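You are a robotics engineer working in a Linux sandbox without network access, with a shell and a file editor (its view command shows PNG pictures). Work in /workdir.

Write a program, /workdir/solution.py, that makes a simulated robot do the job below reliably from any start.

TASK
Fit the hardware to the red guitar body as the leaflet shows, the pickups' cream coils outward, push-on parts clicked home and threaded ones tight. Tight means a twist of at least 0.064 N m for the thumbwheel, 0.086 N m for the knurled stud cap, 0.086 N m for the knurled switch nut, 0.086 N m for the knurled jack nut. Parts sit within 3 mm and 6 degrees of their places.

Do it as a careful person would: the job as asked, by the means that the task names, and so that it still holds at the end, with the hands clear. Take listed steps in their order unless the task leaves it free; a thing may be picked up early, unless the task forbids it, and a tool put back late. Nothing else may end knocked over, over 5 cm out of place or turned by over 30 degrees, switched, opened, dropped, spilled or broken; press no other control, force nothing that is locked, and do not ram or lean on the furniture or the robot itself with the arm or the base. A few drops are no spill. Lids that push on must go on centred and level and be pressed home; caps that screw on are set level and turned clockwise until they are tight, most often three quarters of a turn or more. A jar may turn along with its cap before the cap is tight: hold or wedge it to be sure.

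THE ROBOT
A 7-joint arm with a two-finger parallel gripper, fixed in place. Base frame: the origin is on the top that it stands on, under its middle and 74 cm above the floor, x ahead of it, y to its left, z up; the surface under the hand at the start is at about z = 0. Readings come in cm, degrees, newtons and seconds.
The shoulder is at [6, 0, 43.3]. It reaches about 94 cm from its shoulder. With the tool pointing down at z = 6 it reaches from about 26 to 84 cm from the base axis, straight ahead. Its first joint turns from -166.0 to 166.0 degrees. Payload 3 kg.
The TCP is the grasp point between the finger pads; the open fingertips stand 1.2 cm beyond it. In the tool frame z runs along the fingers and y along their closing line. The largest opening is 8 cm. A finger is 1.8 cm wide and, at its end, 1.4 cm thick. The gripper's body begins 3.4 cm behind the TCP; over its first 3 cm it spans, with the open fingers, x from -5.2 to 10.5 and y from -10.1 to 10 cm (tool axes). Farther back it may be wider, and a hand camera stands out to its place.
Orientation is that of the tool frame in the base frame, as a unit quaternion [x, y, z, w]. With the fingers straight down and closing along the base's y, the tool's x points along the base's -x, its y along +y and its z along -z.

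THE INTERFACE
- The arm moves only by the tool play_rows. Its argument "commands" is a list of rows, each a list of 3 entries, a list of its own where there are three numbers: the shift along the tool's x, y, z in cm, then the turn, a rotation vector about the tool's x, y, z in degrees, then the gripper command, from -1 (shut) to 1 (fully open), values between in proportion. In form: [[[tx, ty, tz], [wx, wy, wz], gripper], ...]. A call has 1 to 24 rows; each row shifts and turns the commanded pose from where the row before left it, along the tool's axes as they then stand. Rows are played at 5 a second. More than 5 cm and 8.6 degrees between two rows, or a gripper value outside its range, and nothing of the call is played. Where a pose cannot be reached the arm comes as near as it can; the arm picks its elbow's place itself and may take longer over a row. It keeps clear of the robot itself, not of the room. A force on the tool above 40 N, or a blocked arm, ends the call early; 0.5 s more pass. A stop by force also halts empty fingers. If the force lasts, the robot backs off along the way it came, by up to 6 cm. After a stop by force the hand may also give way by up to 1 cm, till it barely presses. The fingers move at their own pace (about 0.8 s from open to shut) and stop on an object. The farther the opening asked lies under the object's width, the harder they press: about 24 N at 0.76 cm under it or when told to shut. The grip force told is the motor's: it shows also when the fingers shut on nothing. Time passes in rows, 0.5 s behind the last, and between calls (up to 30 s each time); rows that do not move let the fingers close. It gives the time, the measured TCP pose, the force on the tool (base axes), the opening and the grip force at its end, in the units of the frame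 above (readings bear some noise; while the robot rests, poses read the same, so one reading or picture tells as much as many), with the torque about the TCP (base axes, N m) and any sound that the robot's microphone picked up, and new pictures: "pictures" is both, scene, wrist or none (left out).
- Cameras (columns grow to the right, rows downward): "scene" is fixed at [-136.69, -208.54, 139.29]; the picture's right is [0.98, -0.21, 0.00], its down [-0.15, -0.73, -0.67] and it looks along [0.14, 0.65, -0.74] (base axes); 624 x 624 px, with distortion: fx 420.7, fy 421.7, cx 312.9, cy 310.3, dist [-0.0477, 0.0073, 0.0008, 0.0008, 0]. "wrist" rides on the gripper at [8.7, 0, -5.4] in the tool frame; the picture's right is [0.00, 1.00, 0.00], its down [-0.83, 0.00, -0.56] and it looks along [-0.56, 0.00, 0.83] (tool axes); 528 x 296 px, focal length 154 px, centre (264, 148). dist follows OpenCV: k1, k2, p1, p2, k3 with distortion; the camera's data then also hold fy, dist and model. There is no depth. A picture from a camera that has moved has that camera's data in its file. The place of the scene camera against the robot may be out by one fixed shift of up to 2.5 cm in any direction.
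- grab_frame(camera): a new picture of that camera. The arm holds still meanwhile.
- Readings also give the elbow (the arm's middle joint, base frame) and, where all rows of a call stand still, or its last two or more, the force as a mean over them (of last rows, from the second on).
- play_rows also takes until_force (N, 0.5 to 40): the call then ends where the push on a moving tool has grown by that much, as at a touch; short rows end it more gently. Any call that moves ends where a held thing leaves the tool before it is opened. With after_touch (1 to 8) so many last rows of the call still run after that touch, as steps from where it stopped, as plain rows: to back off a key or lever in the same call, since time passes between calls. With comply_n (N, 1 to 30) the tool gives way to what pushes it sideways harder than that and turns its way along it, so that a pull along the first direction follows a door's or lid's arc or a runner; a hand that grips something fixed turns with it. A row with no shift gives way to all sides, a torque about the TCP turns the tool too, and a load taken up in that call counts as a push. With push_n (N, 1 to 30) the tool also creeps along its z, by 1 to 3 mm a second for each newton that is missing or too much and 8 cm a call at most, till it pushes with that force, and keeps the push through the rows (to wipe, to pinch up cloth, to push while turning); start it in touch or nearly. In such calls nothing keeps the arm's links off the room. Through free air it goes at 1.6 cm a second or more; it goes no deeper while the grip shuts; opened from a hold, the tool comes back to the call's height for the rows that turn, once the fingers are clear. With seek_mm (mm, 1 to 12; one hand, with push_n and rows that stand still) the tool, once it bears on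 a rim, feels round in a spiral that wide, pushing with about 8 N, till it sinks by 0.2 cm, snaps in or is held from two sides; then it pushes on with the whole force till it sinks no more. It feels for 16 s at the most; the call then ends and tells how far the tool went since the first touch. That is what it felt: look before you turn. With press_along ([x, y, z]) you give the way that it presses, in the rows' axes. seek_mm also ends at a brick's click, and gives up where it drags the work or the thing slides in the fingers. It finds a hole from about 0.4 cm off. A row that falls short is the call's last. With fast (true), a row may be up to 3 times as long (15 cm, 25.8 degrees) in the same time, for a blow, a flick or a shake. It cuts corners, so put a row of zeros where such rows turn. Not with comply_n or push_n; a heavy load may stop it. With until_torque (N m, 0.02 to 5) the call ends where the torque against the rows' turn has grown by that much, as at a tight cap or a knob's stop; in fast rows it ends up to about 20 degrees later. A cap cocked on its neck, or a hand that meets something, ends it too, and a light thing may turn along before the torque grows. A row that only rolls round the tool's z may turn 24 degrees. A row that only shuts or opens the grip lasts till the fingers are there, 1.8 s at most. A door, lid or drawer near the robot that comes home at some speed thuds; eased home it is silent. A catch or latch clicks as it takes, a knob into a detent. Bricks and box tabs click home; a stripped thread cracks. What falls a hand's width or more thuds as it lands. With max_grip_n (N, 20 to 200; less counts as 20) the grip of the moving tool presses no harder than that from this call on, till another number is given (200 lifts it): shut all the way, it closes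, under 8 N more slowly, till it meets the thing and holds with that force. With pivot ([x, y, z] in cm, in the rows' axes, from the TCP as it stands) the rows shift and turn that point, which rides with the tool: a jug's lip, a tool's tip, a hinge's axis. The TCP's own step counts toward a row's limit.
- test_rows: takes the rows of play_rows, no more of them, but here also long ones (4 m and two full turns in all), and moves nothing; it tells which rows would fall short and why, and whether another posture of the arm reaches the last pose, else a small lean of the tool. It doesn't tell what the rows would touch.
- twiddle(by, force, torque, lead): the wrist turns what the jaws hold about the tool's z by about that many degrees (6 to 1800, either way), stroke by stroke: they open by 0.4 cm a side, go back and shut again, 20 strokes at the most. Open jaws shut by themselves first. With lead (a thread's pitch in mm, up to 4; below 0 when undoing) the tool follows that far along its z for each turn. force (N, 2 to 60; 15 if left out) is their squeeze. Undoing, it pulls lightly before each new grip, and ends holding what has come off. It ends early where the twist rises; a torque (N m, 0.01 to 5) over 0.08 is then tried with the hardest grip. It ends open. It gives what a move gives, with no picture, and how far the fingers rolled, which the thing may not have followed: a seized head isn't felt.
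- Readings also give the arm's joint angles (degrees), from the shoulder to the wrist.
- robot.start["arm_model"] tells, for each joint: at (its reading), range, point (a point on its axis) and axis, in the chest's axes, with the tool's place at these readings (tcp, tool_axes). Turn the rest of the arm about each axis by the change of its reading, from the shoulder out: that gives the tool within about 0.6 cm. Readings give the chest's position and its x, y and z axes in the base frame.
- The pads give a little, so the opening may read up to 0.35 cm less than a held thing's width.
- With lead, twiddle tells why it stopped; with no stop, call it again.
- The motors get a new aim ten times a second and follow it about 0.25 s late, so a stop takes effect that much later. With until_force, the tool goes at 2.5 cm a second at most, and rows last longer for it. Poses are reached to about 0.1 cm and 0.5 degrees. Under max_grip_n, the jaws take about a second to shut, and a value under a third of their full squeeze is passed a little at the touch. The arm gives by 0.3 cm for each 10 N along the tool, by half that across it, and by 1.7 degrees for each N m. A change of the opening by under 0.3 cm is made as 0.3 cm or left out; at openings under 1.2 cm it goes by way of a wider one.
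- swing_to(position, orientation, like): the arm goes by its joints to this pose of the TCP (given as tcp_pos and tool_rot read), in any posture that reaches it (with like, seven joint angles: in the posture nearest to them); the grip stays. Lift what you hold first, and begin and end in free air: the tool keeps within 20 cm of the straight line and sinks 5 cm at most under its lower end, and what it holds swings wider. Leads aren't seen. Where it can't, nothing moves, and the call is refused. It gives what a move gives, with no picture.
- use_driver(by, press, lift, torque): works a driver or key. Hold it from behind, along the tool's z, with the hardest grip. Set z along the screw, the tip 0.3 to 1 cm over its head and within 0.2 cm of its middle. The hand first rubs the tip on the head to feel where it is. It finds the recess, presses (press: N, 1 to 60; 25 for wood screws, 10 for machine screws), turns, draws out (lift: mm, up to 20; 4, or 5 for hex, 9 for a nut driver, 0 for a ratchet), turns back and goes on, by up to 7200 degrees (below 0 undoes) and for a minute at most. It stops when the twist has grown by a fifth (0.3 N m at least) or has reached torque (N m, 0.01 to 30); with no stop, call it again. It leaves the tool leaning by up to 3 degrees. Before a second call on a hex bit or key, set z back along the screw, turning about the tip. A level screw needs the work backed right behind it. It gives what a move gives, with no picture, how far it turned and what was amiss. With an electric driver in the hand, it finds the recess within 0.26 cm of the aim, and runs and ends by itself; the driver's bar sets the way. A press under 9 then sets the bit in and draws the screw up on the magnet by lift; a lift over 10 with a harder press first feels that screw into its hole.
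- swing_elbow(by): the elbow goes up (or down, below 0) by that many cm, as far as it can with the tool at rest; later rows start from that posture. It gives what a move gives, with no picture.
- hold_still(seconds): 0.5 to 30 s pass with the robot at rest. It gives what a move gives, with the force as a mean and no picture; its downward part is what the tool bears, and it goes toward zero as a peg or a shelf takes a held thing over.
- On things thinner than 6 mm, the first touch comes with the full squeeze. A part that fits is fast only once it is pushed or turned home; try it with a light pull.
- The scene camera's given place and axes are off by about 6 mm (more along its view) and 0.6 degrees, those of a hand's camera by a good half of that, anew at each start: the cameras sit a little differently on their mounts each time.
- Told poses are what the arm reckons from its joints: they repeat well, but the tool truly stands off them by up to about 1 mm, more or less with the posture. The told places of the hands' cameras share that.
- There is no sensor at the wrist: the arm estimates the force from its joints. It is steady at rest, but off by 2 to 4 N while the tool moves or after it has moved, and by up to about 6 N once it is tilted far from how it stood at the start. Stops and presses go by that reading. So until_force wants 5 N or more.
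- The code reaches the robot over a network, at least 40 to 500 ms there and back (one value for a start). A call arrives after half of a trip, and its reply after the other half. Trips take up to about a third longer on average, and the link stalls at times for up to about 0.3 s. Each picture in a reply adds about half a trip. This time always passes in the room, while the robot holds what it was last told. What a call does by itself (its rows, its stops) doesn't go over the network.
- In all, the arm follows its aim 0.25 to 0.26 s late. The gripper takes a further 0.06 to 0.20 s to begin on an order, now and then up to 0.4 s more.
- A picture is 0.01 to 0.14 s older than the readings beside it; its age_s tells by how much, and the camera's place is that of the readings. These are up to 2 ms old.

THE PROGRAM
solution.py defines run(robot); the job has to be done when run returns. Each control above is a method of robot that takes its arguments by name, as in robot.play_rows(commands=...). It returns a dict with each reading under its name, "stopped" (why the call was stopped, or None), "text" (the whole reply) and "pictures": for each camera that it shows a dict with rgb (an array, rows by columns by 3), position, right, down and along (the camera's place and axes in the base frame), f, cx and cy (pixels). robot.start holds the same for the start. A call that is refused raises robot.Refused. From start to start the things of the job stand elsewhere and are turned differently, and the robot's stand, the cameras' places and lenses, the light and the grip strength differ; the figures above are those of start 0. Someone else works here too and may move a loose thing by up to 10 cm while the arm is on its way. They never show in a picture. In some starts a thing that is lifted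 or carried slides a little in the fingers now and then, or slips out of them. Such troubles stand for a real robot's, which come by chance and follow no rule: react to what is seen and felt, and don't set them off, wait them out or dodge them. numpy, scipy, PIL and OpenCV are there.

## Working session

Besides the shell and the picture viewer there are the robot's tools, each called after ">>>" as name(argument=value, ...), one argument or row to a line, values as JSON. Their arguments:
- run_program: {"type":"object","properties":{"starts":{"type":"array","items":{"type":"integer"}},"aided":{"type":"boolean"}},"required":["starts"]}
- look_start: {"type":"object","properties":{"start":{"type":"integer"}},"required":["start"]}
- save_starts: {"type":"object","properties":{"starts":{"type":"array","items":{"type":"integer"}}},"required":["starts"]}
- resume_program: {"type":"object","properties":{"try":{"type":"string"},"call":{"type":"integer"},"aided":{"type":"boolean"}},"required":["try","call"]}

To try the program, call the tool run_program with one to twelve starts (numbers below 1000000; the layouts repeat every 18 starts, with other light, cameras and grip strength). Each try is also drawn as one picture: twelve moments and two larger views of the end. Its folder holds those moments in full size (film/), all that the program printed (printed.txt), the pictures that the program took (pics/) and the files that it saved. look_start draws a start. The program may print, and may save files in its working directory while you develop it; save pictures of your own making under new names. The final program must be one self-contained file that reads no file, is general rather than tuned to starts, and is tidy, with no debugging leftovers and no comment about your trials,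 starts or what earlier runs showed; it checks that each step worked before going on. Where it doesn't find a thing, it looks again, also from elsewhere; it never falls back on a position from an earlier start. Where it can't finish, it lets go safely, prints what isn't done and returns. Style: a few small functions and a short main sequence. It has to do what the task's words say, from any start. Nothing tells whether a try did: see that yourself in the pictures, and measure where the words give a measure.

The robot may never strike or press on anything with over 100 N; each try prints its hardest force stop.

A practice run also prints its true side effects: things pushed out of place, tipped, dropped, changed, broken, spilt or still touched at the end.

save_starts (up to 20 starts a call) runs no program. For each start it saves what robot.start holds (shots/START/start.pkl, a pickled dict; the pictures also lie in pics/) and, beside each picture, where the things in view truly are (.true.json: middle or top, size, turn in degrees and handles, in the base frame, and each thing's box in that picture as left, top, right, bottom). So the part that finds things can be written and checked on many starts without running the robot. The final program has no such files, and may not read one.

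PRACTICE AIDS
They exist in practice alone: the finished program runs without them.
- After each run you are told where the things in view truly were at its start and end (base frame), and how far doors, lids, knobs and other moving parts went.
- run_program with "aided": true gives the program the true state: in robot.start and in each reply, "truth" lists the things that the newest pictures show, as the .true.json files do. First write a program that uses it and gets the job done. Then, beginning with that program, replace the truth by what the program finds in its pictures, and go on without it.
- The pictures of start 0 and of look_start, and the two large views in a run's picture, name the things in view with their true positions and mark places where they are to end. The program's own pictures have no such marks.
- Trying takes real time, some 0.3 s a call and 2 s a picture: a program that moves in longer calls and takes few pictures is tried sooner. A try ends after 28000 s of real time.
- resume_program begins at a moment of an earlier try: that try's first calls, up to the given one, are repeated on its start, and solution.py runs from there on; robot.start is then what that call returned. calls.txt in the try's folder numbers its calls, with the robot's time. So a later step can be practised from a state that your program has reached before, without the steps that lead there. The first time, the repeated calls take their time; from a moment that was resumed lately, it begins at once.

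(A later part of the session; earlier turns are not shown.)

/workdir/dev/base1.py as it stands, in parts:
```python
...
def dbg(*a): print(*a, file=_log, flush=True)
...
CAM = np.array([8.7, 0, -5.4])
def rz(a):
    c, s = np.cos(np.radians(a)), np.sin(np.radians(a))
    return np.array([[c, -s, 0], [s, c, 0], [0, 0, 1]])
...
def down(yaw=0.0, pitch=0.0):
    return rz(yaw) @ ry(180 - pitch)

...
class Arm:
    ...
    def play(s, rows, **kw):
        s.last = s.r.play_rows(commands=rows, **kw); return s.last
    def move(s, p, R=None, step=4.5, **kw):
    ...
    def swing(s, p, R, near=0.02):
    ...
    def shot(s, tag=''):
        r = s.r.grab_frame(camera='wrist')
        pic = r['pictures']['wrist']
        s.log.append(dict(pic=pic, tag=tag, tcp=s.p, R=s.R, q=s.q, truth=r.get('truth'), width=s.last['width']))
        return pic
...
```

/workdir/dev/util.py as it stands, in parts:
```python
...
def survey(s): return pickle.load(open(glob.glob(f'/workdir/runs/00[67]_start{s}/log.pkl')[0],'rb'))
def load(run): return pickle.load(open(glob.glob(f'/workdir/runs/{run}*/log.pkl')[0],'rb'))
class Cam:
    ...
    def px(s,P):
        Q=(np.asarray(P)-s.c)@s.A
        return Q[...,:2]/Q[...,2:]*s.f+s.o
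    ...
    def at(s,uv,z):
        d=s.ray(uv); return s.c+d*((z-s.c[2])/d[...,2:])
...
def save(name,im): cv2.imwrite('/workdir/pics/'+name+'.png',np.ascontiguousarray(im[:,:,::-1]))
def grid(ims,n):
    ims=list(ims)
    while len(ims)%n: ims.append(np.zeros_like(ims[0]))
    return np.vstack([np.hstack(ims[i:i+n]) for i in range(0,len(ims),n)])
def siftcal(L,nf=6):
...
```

View /workdir/pics/m.png

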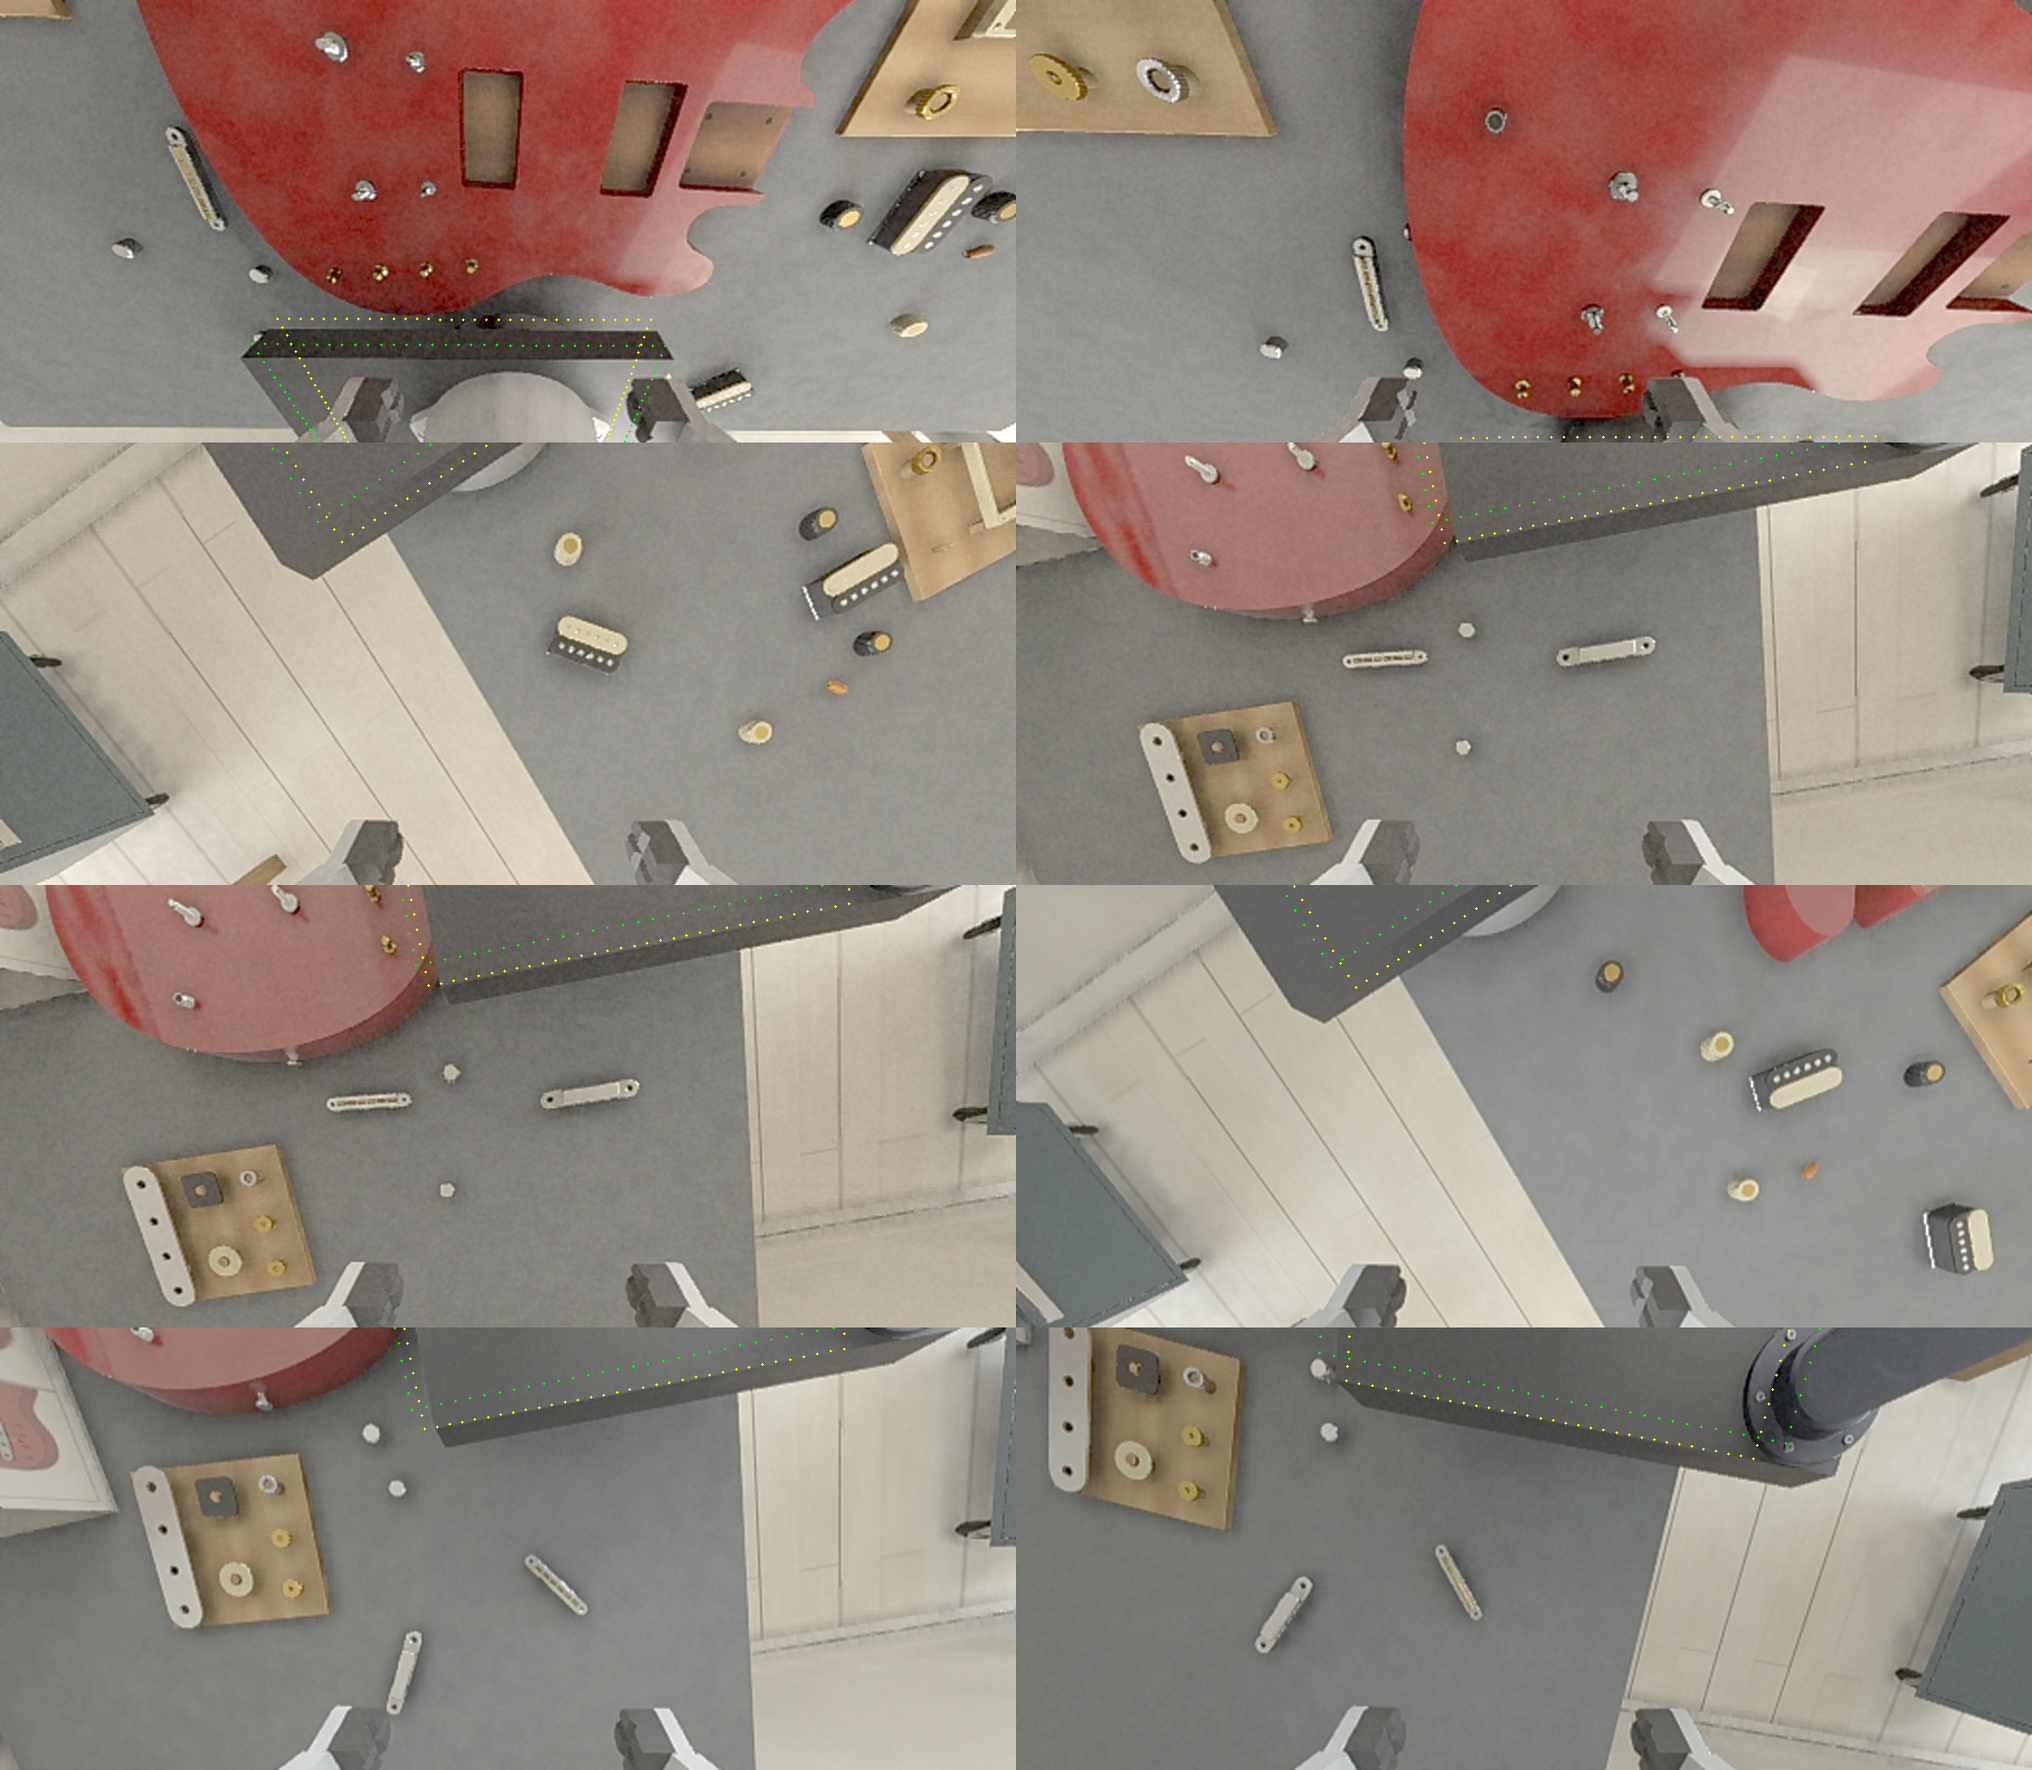

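```bash
cd /workdir/dev; cat > t.py <<'EOF'
from util import *
E=pickle.load(open('E.pkl','rb'))
L=load('005_start3')[12:]
k=2112/2057/2
c=Cam(L[2]['pic'],E[3])
print(c.at(np.array([[246,361],[681,362]])*k,10),c.at(np.array([[265,334],[668,335]])*k,7))
c=Cam(survey(3)[1]['pic'],E[3]);print(c.at(np.array([[317,586-448],[287,571-448]])*k,7),c.at(np.array([[287,571-448]])*k,10))
c=Cam(survey(3)[6]['pic'],E[3]);print(c.at(np.array([[1483-1028,569-448],[1935-1028,484-448]])*k,7))
EOF
python3 t.py; cd ..; cat dev/base1.py > solution.py; cat >> solution.py <<'EOF'

def run(robot):
    a = Arm(robot)
    def look(target, yaw, h, tag, pitch=0, back=25):
        # camera h above target, which is seen `back` degrees off the vertical
        R = down(yaw, pitch)
        c = np.array(target, float) + rz(yaw) @ [-h * np.tan(np.radians(back)), 0, h]
        p = c - R @ CAM
        up = np.array([p[0], p[1], max(p[2], 14)])
        if a.p[2] < 14: a.move([*a.p[:2], 14])
        if not a.swing(up, R, near=0.01): return
        if p[2] < 14: a.move(p, R)
        a.shot(tag)
    B = np.array([39.1, -5.6, 0]); RB = rz(-133)
    a.swing([48, 15, 22], down(0))
    for yaw in (-43, -88, -133, -178, 2, 47, 92, 137):
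        look(B + RB @ [-2, -3, 4.2], yaw, 22, 'body', back=10)
    for xy, yaws in (((-8, 0), (-43, -133, 47, 137)), ((-12, -10), (-133, 47, 137)), ((13, 9), (-43, -80, -10)), ((-17, 6), (-43, -90, 0)), ((6, 0), (-43, -133, 47))):
        for yaw in yaws:
            look(B + RB @ [*xy, 4.2], yaw, 10, 'post', back=30)
    a.move([*a.p[:2], 16])
    for yaw in (-45, 0, 45, 90):
        look([66.1, 12.4, 1.8], yaw, 12, 'boardB', back=20)
    for t, tag in (([59.6, 27.0, 1], 'tailpiece'), ([40.3, 27.9, 1], 'bridge'), ([49.5, 28.7, 1], 'cap')):
        for yaw in (-10, 35, 80):
            look(t, yaw, 9, tag, back=30)
    a.move([*a.p[:2], 16])
    a.swing([42, -5, 18], down(-10))
    for yaw in (-137, -92, -47, -2):
        look([22, -33.5, 2], yaw, 12, 'boardA', back=20)
    for t, tag in (([17.0, -41.7, .5], 'tip'), ([4.7, -46.4, 1], 'knob'), ([8.3, -28.3, 1], 'knob'), ([-10.9, -16.3, 2], 'pickup')):
        for yaw in (-28, -73, -118) if tag != 'pickup' else (-134, -179):
            look(t, yaw, 9, tag, back=30)
    a.move([*a.p[:2], 16])
    a.swing([30, -25, 18], down(-45))
    for g in (0.5, 0, -0.5, -0.75, -1):
        a.g = g; a.play([[[0, 0, 0], [0, 0, 0], g]] * 3); dbg(g, a.last['width']); a.shot('finger')
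    a.save()
EOF
```

```text
[[ 14.55  21.41  10.  ]
 [ 14.66 -13.    10.  ]] [[ 14.64  21.92   7.  ]
 [ 14.72 -13.22   7.  ]]
[[-19.52 -13.11   7.  ]
 [-20.88 -11.06   7.  ]] [[-19.59 -13.04  10.  ]]
[[ 14.63  21.67   7.  ]
 [-19.49  21.75   7.  ]]
```

>>> run_program(
  starts=[14],
  aided=true,
)

```text
start 14: the program ran to its end; ended at 248 s after 203 calls; force stops 0; side effects: none; picture: runs/008_start14/film.png
truly, at the start (base frame, cm): guitar body middle [39.1, -5.6, 3.2], turned -133.0 degrees; pickup middle [6.1, -18.3, 1.2], turned 144.0 degrees; pickup middle [-10.9, -16.3, 1.2], turned -44.0 degrees; tailpiece middle [59.6, 27.0, 0.7], turned 169.0 degrees; saddle bridge middle [40.3, 27.9, 0.7], turned -15.0 degrees; control plate middle [70.0, 8.5, 1.8], turned -135.0 degrees; switch disc middle [68.2, 15.2, 1.8], turned -135.0 degrees; jack plate middle [62.6, 9.5, 1.8], turned -135.0 degrees; pickup ring middle [21.1, -32.7, 2.1], turned -47.0 degrees; pickup ring middle [25.1, -37.0, 2.1], turned -47.0 degrees; knurled stud cap middle [49.5, 28.7, 0.6], turned -33.0 degrees; knurled stud cap middle [43.7, 37.3, 0.6], turned 21.0 degrees; knurled jack nut middle [58.3, 13.1, 2.0], turned -135.0 degrees; parts board middle [66.1, 12.4, 1.1], turned -135.0 degrees
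truly, at the end (base frame, cm): guitar body middle [39.1, -5.6, 3.2], turned -133.0 degrees; pickup middle [6.1, -18.3, 1.2], turned 144.0 degrees; pickup middle [-10.9, -16.3, 1.2], turned -44.0 degrees; control plate middle [70.0, 8.5, 1.8], turned -135.0 degrees; pickup ring middle [21.1, -32.7, 2.1], turned -47.0 degrees; pickup ring middle [25.1, -37.0, 2.1], turned -47.0 degrees; volume knob middle [8.3, -28.3, 0.7], turned 167.0 degrees; tone knob middle [4.7, -46.4, 0.7], turned 35.0 degrees; tone knob middle [19.1, -47.4, 0.7], turned -95.0 degrees; knurled switch nut middle [20.1, -25.7, 2.0], turned -137.0 degrees; switch tip middle [17.0, -41.7, 0.5], turned -118.0 degrees; parts board middle [21.4, -33.0, 1.1], turned -137.0 degrees; leaflet middle [59.9, -27.3, 13.3], turned -134.0 degrees
```

```bash
cd /workdir/dev
grep -v '^swing' ../runs/008_start14/dbg.txt; cat > t.py <<'EOF'
from util import *
L=load('008')
print([(i,l['tag']) for i,l in enumerate(L)])
e=siftcal([l for l in L if l['tag'] in('body','boardA','boardB','post')]+survey(14)[1:]);print(e)
e=e[0]
T={'boardB':([66.1,12.4,1.8],100,1.5),'tailpiece':([59.6,27,1],100,3),'bridge':([40.3,27.9,1],100,3),'cap':([49.5,28.7,1],30,10),'tip':([17,-41.7,.5],30,10)}
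def crop(l,P,w,h,k):
    c=Cam(l['pic'],e);u=c.px(P)
    M=np.array([[k,0,w/2-k*u[0]],[0,k,h/2-k*u[1]]])
    im=(255*(c.rgb/255)**.7).astype('u1')
    return cv2.warpAffine(im,M,(w,h),flags=cv2.INTER_CUBIC)
ims=[]
for tag,P,k in [('tailpiece',[59.6,27,1],3),('bridge',[40.3,27.9,1],3),('cap',[49.5,28.7,1],8),('tip',[17,-41.7,.5],8),('knob',[4.7,-46.4,1],6)]:
    ims+=[crop(l,P,500,400,k) for l in L if l['tag']==tag][:3]
ims+=[crop(l,[8.3,-28.3,1],500,400,6) for l in L if l['tag']=='knob'][3:4]
ims+=[crop(l,[-10.9,-16.3,1.5],500,400,3) for l in L if l['tag']=='pickup']
ims+=[crop(l,[264,0,0],500,400,3) for l in []]
save('m',grid(ims,3))
EOF
python3 t.py
```

```text
refused [38.1   2.73 20.8 ] [ 75.85 -40.79 -88.56 163.76 -70.8   43.76 -40.  ] it found no way there; nothing moved
refused [34.74  1.2  20.8 ] [ 66.17 -57.62 -88.32 168.78 -81.35  58.64 -84.  ] it found no way there; nothing moved
0.5 6.0
0 4.0
-0.5 2.01
-0.75 1.0
-1 0.0
[(0, 'body'), (1, 'body'), (2, 'body'), (3, 'body'), (4, 'body'), (5, 'body'), (6, 'post'), (7, 'post'), (8, 'post'), (9, 'post'), (10, 'post'), (11, 'post'), (12, 'post'), (13, 'post'), (14, 'post'), (15, 'post'), (16, 'post'), (17, 'post'), (18, 'post'), (19, 'post'), (20, 'post'), (21, 'post'), (22, 'boardB'), (23, 'boardB'), (24, 'boardB'), (25, 'boardB'), (26, 'tailpiece'), (27, 'tailpiece'), (28, 'tailpiece'), (29, 'bridge'), (30, 'bridge'), (31, 'bridge'), (32, 'cap'), (33, 'cap'), (34, 'cap'), (35, 'boardA'), (36, 'boardA'), (37, 'boardA'), (38, 'boardA'), (39, 'tip'), (40, 'tip'), (41, 'tip'), (42, 'knob'), (43, 'knob'), (44, 'knob'), (45, 'knob'), (46, 'knob'), (47, 'knob'), (48, 'pickup'), (49, 'pickup'), (50, 'finger'), (51, 'finger'), (52, 'finger'), (53, 'finger'), (54, 'finger')]
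(array([ 0.08, -0.09,  0.16, -0.29,  0.02, -0.  ]), np.int64(1790), np.float64(0.3832224051964711))
```

View /workdir/pics/m.png

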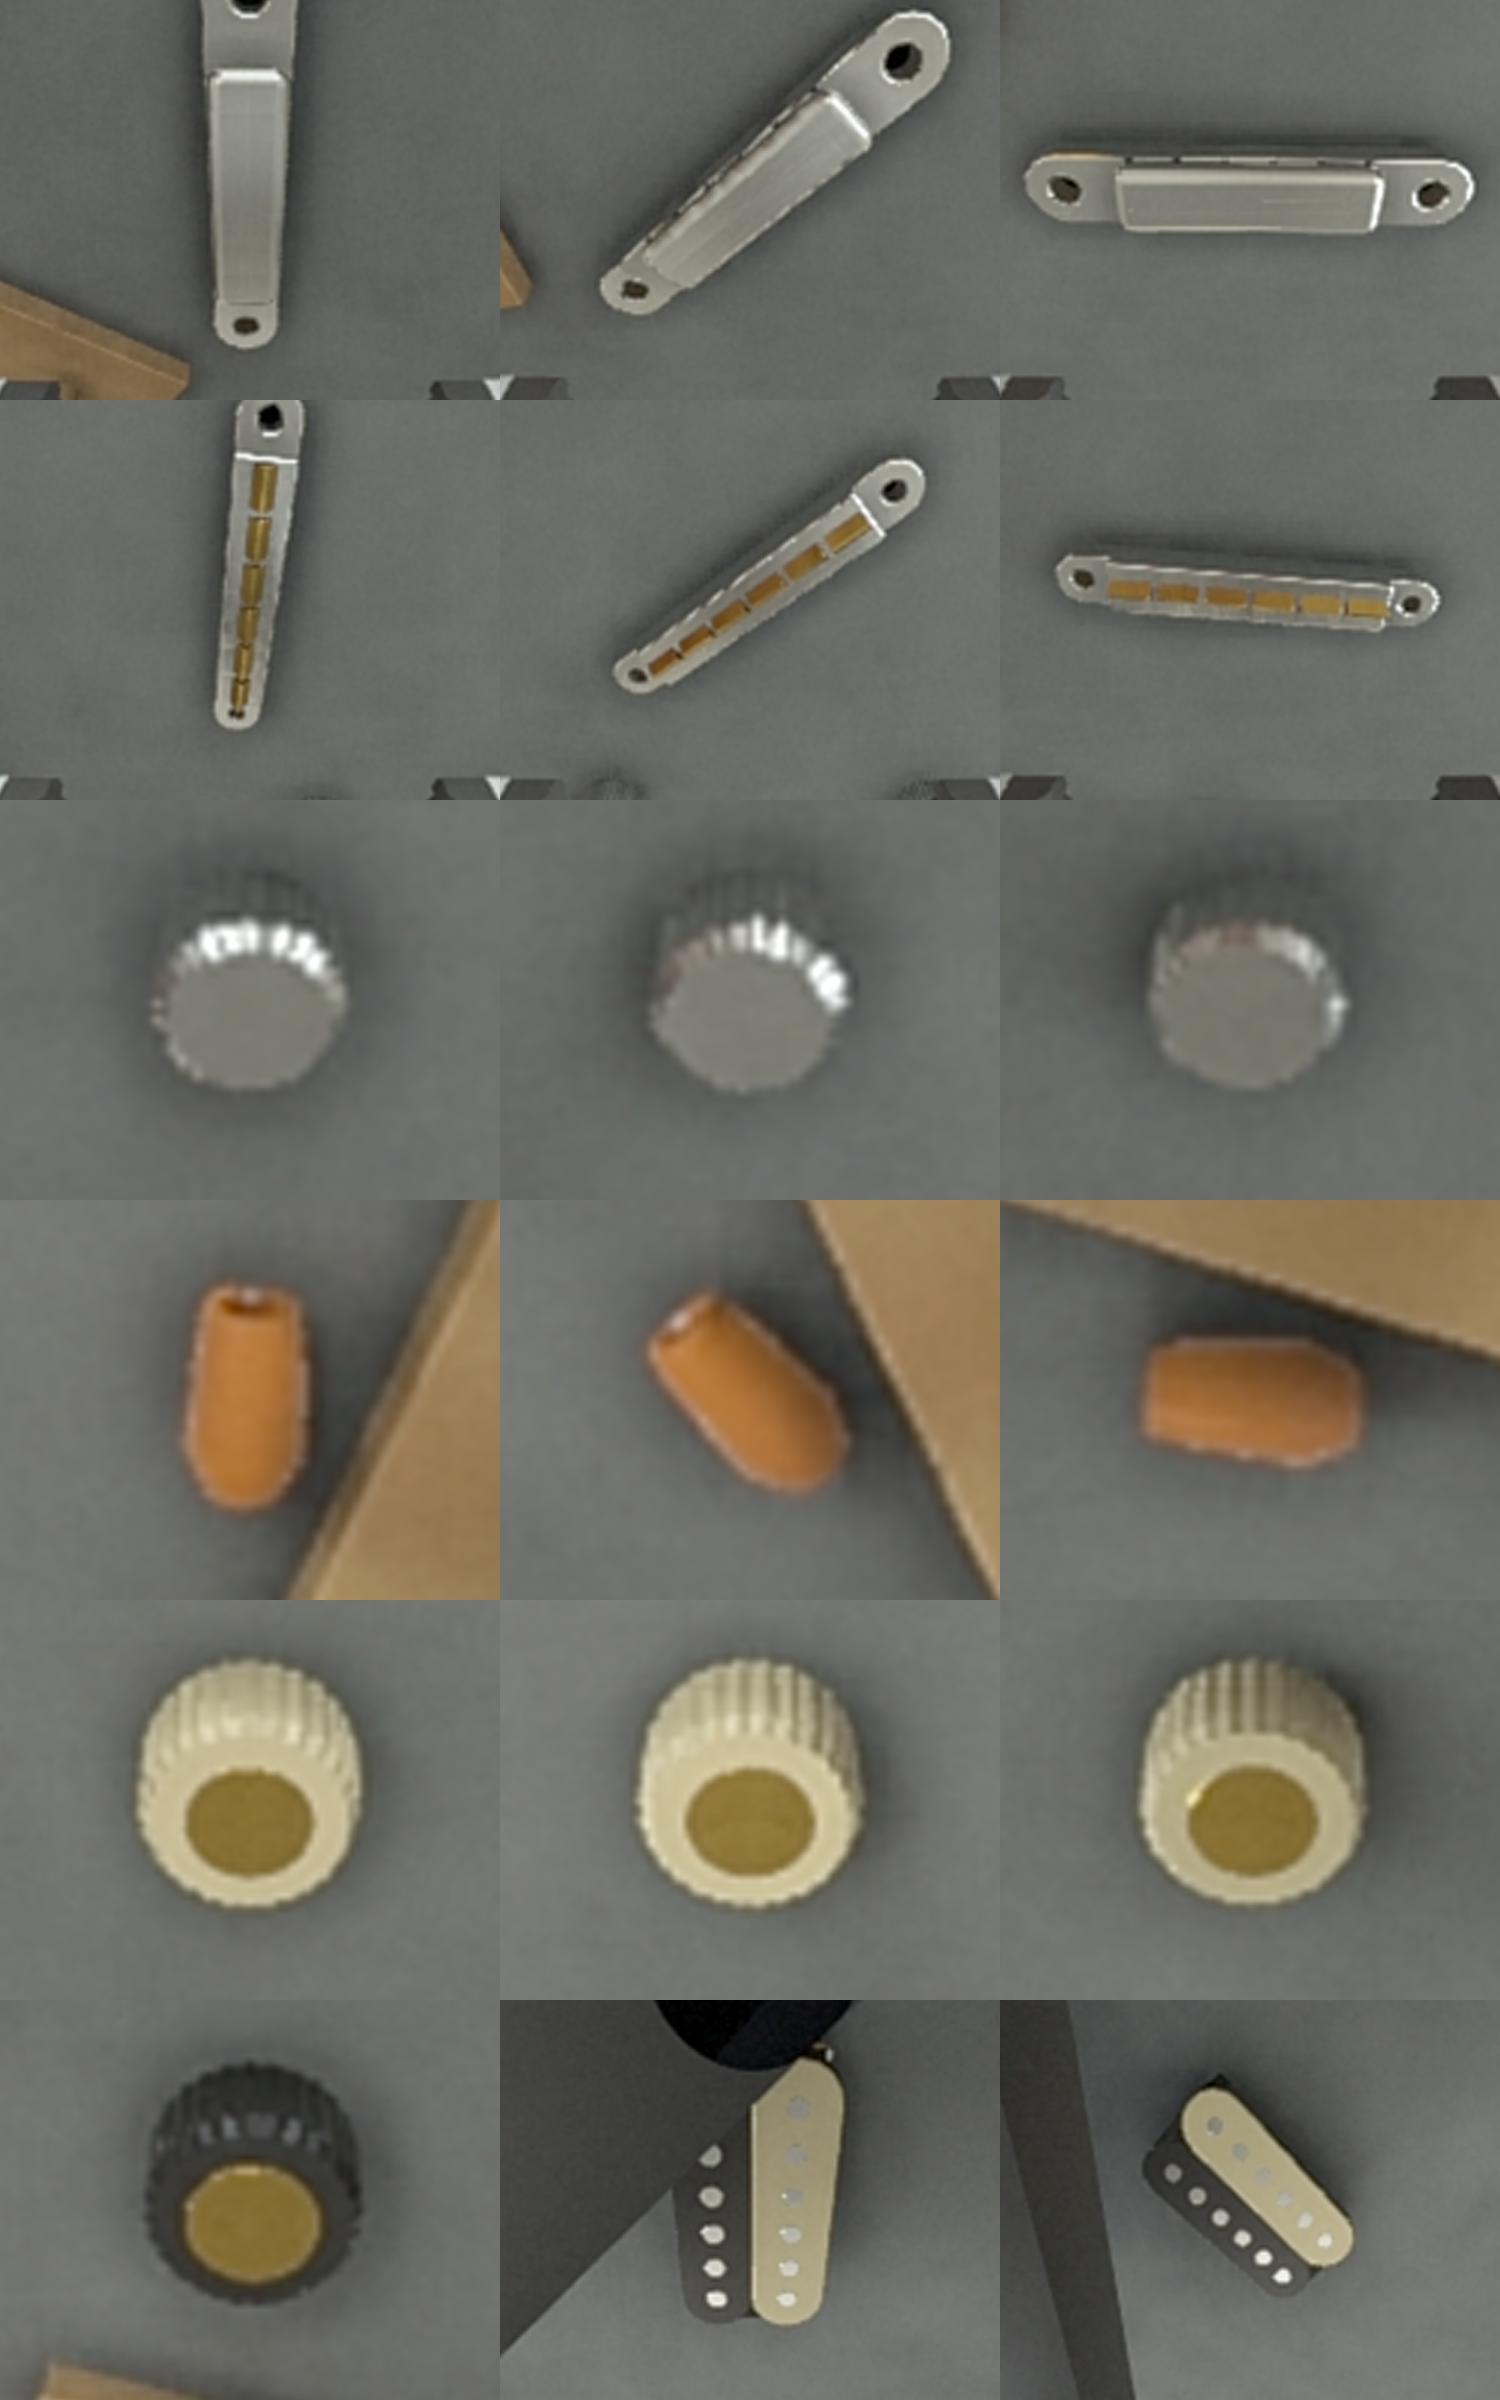

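```bash
cd /workdir/dev; cat > t.py <<'EOF'
from util import *
L=load('008')
e=np.array([ 0.08, -0.09,  0.16, -0.29,  0.02, -0.  ])
def crop(l,P,w,h,k):
    c=Cam(l['pic'],e);u=c.px(P) if len(P)==3 else P
    M=np.array([[k,0,w/2-k*u[0]],[0,k,h/2-k*u[1]]])
    im=(255*(c.rgb/255)**.7).astype('u1')
    return cv2.warpAffine(im,M,(w,h),flags=cv2.INTER_CUBIC)
ims=[crop(L[i],[264,130],800,480,k) for i,k in ((7,3),(10,3),(13,7),(16,7),(22,2.5),(35,2.5))]
ims+=[crop(L[i],[264,220],800,480,k) for i,k in ((52,4),(54,4))]
save('m',grid(ims,2))
EOF
python3 t.py
```

```text
(no output)
```

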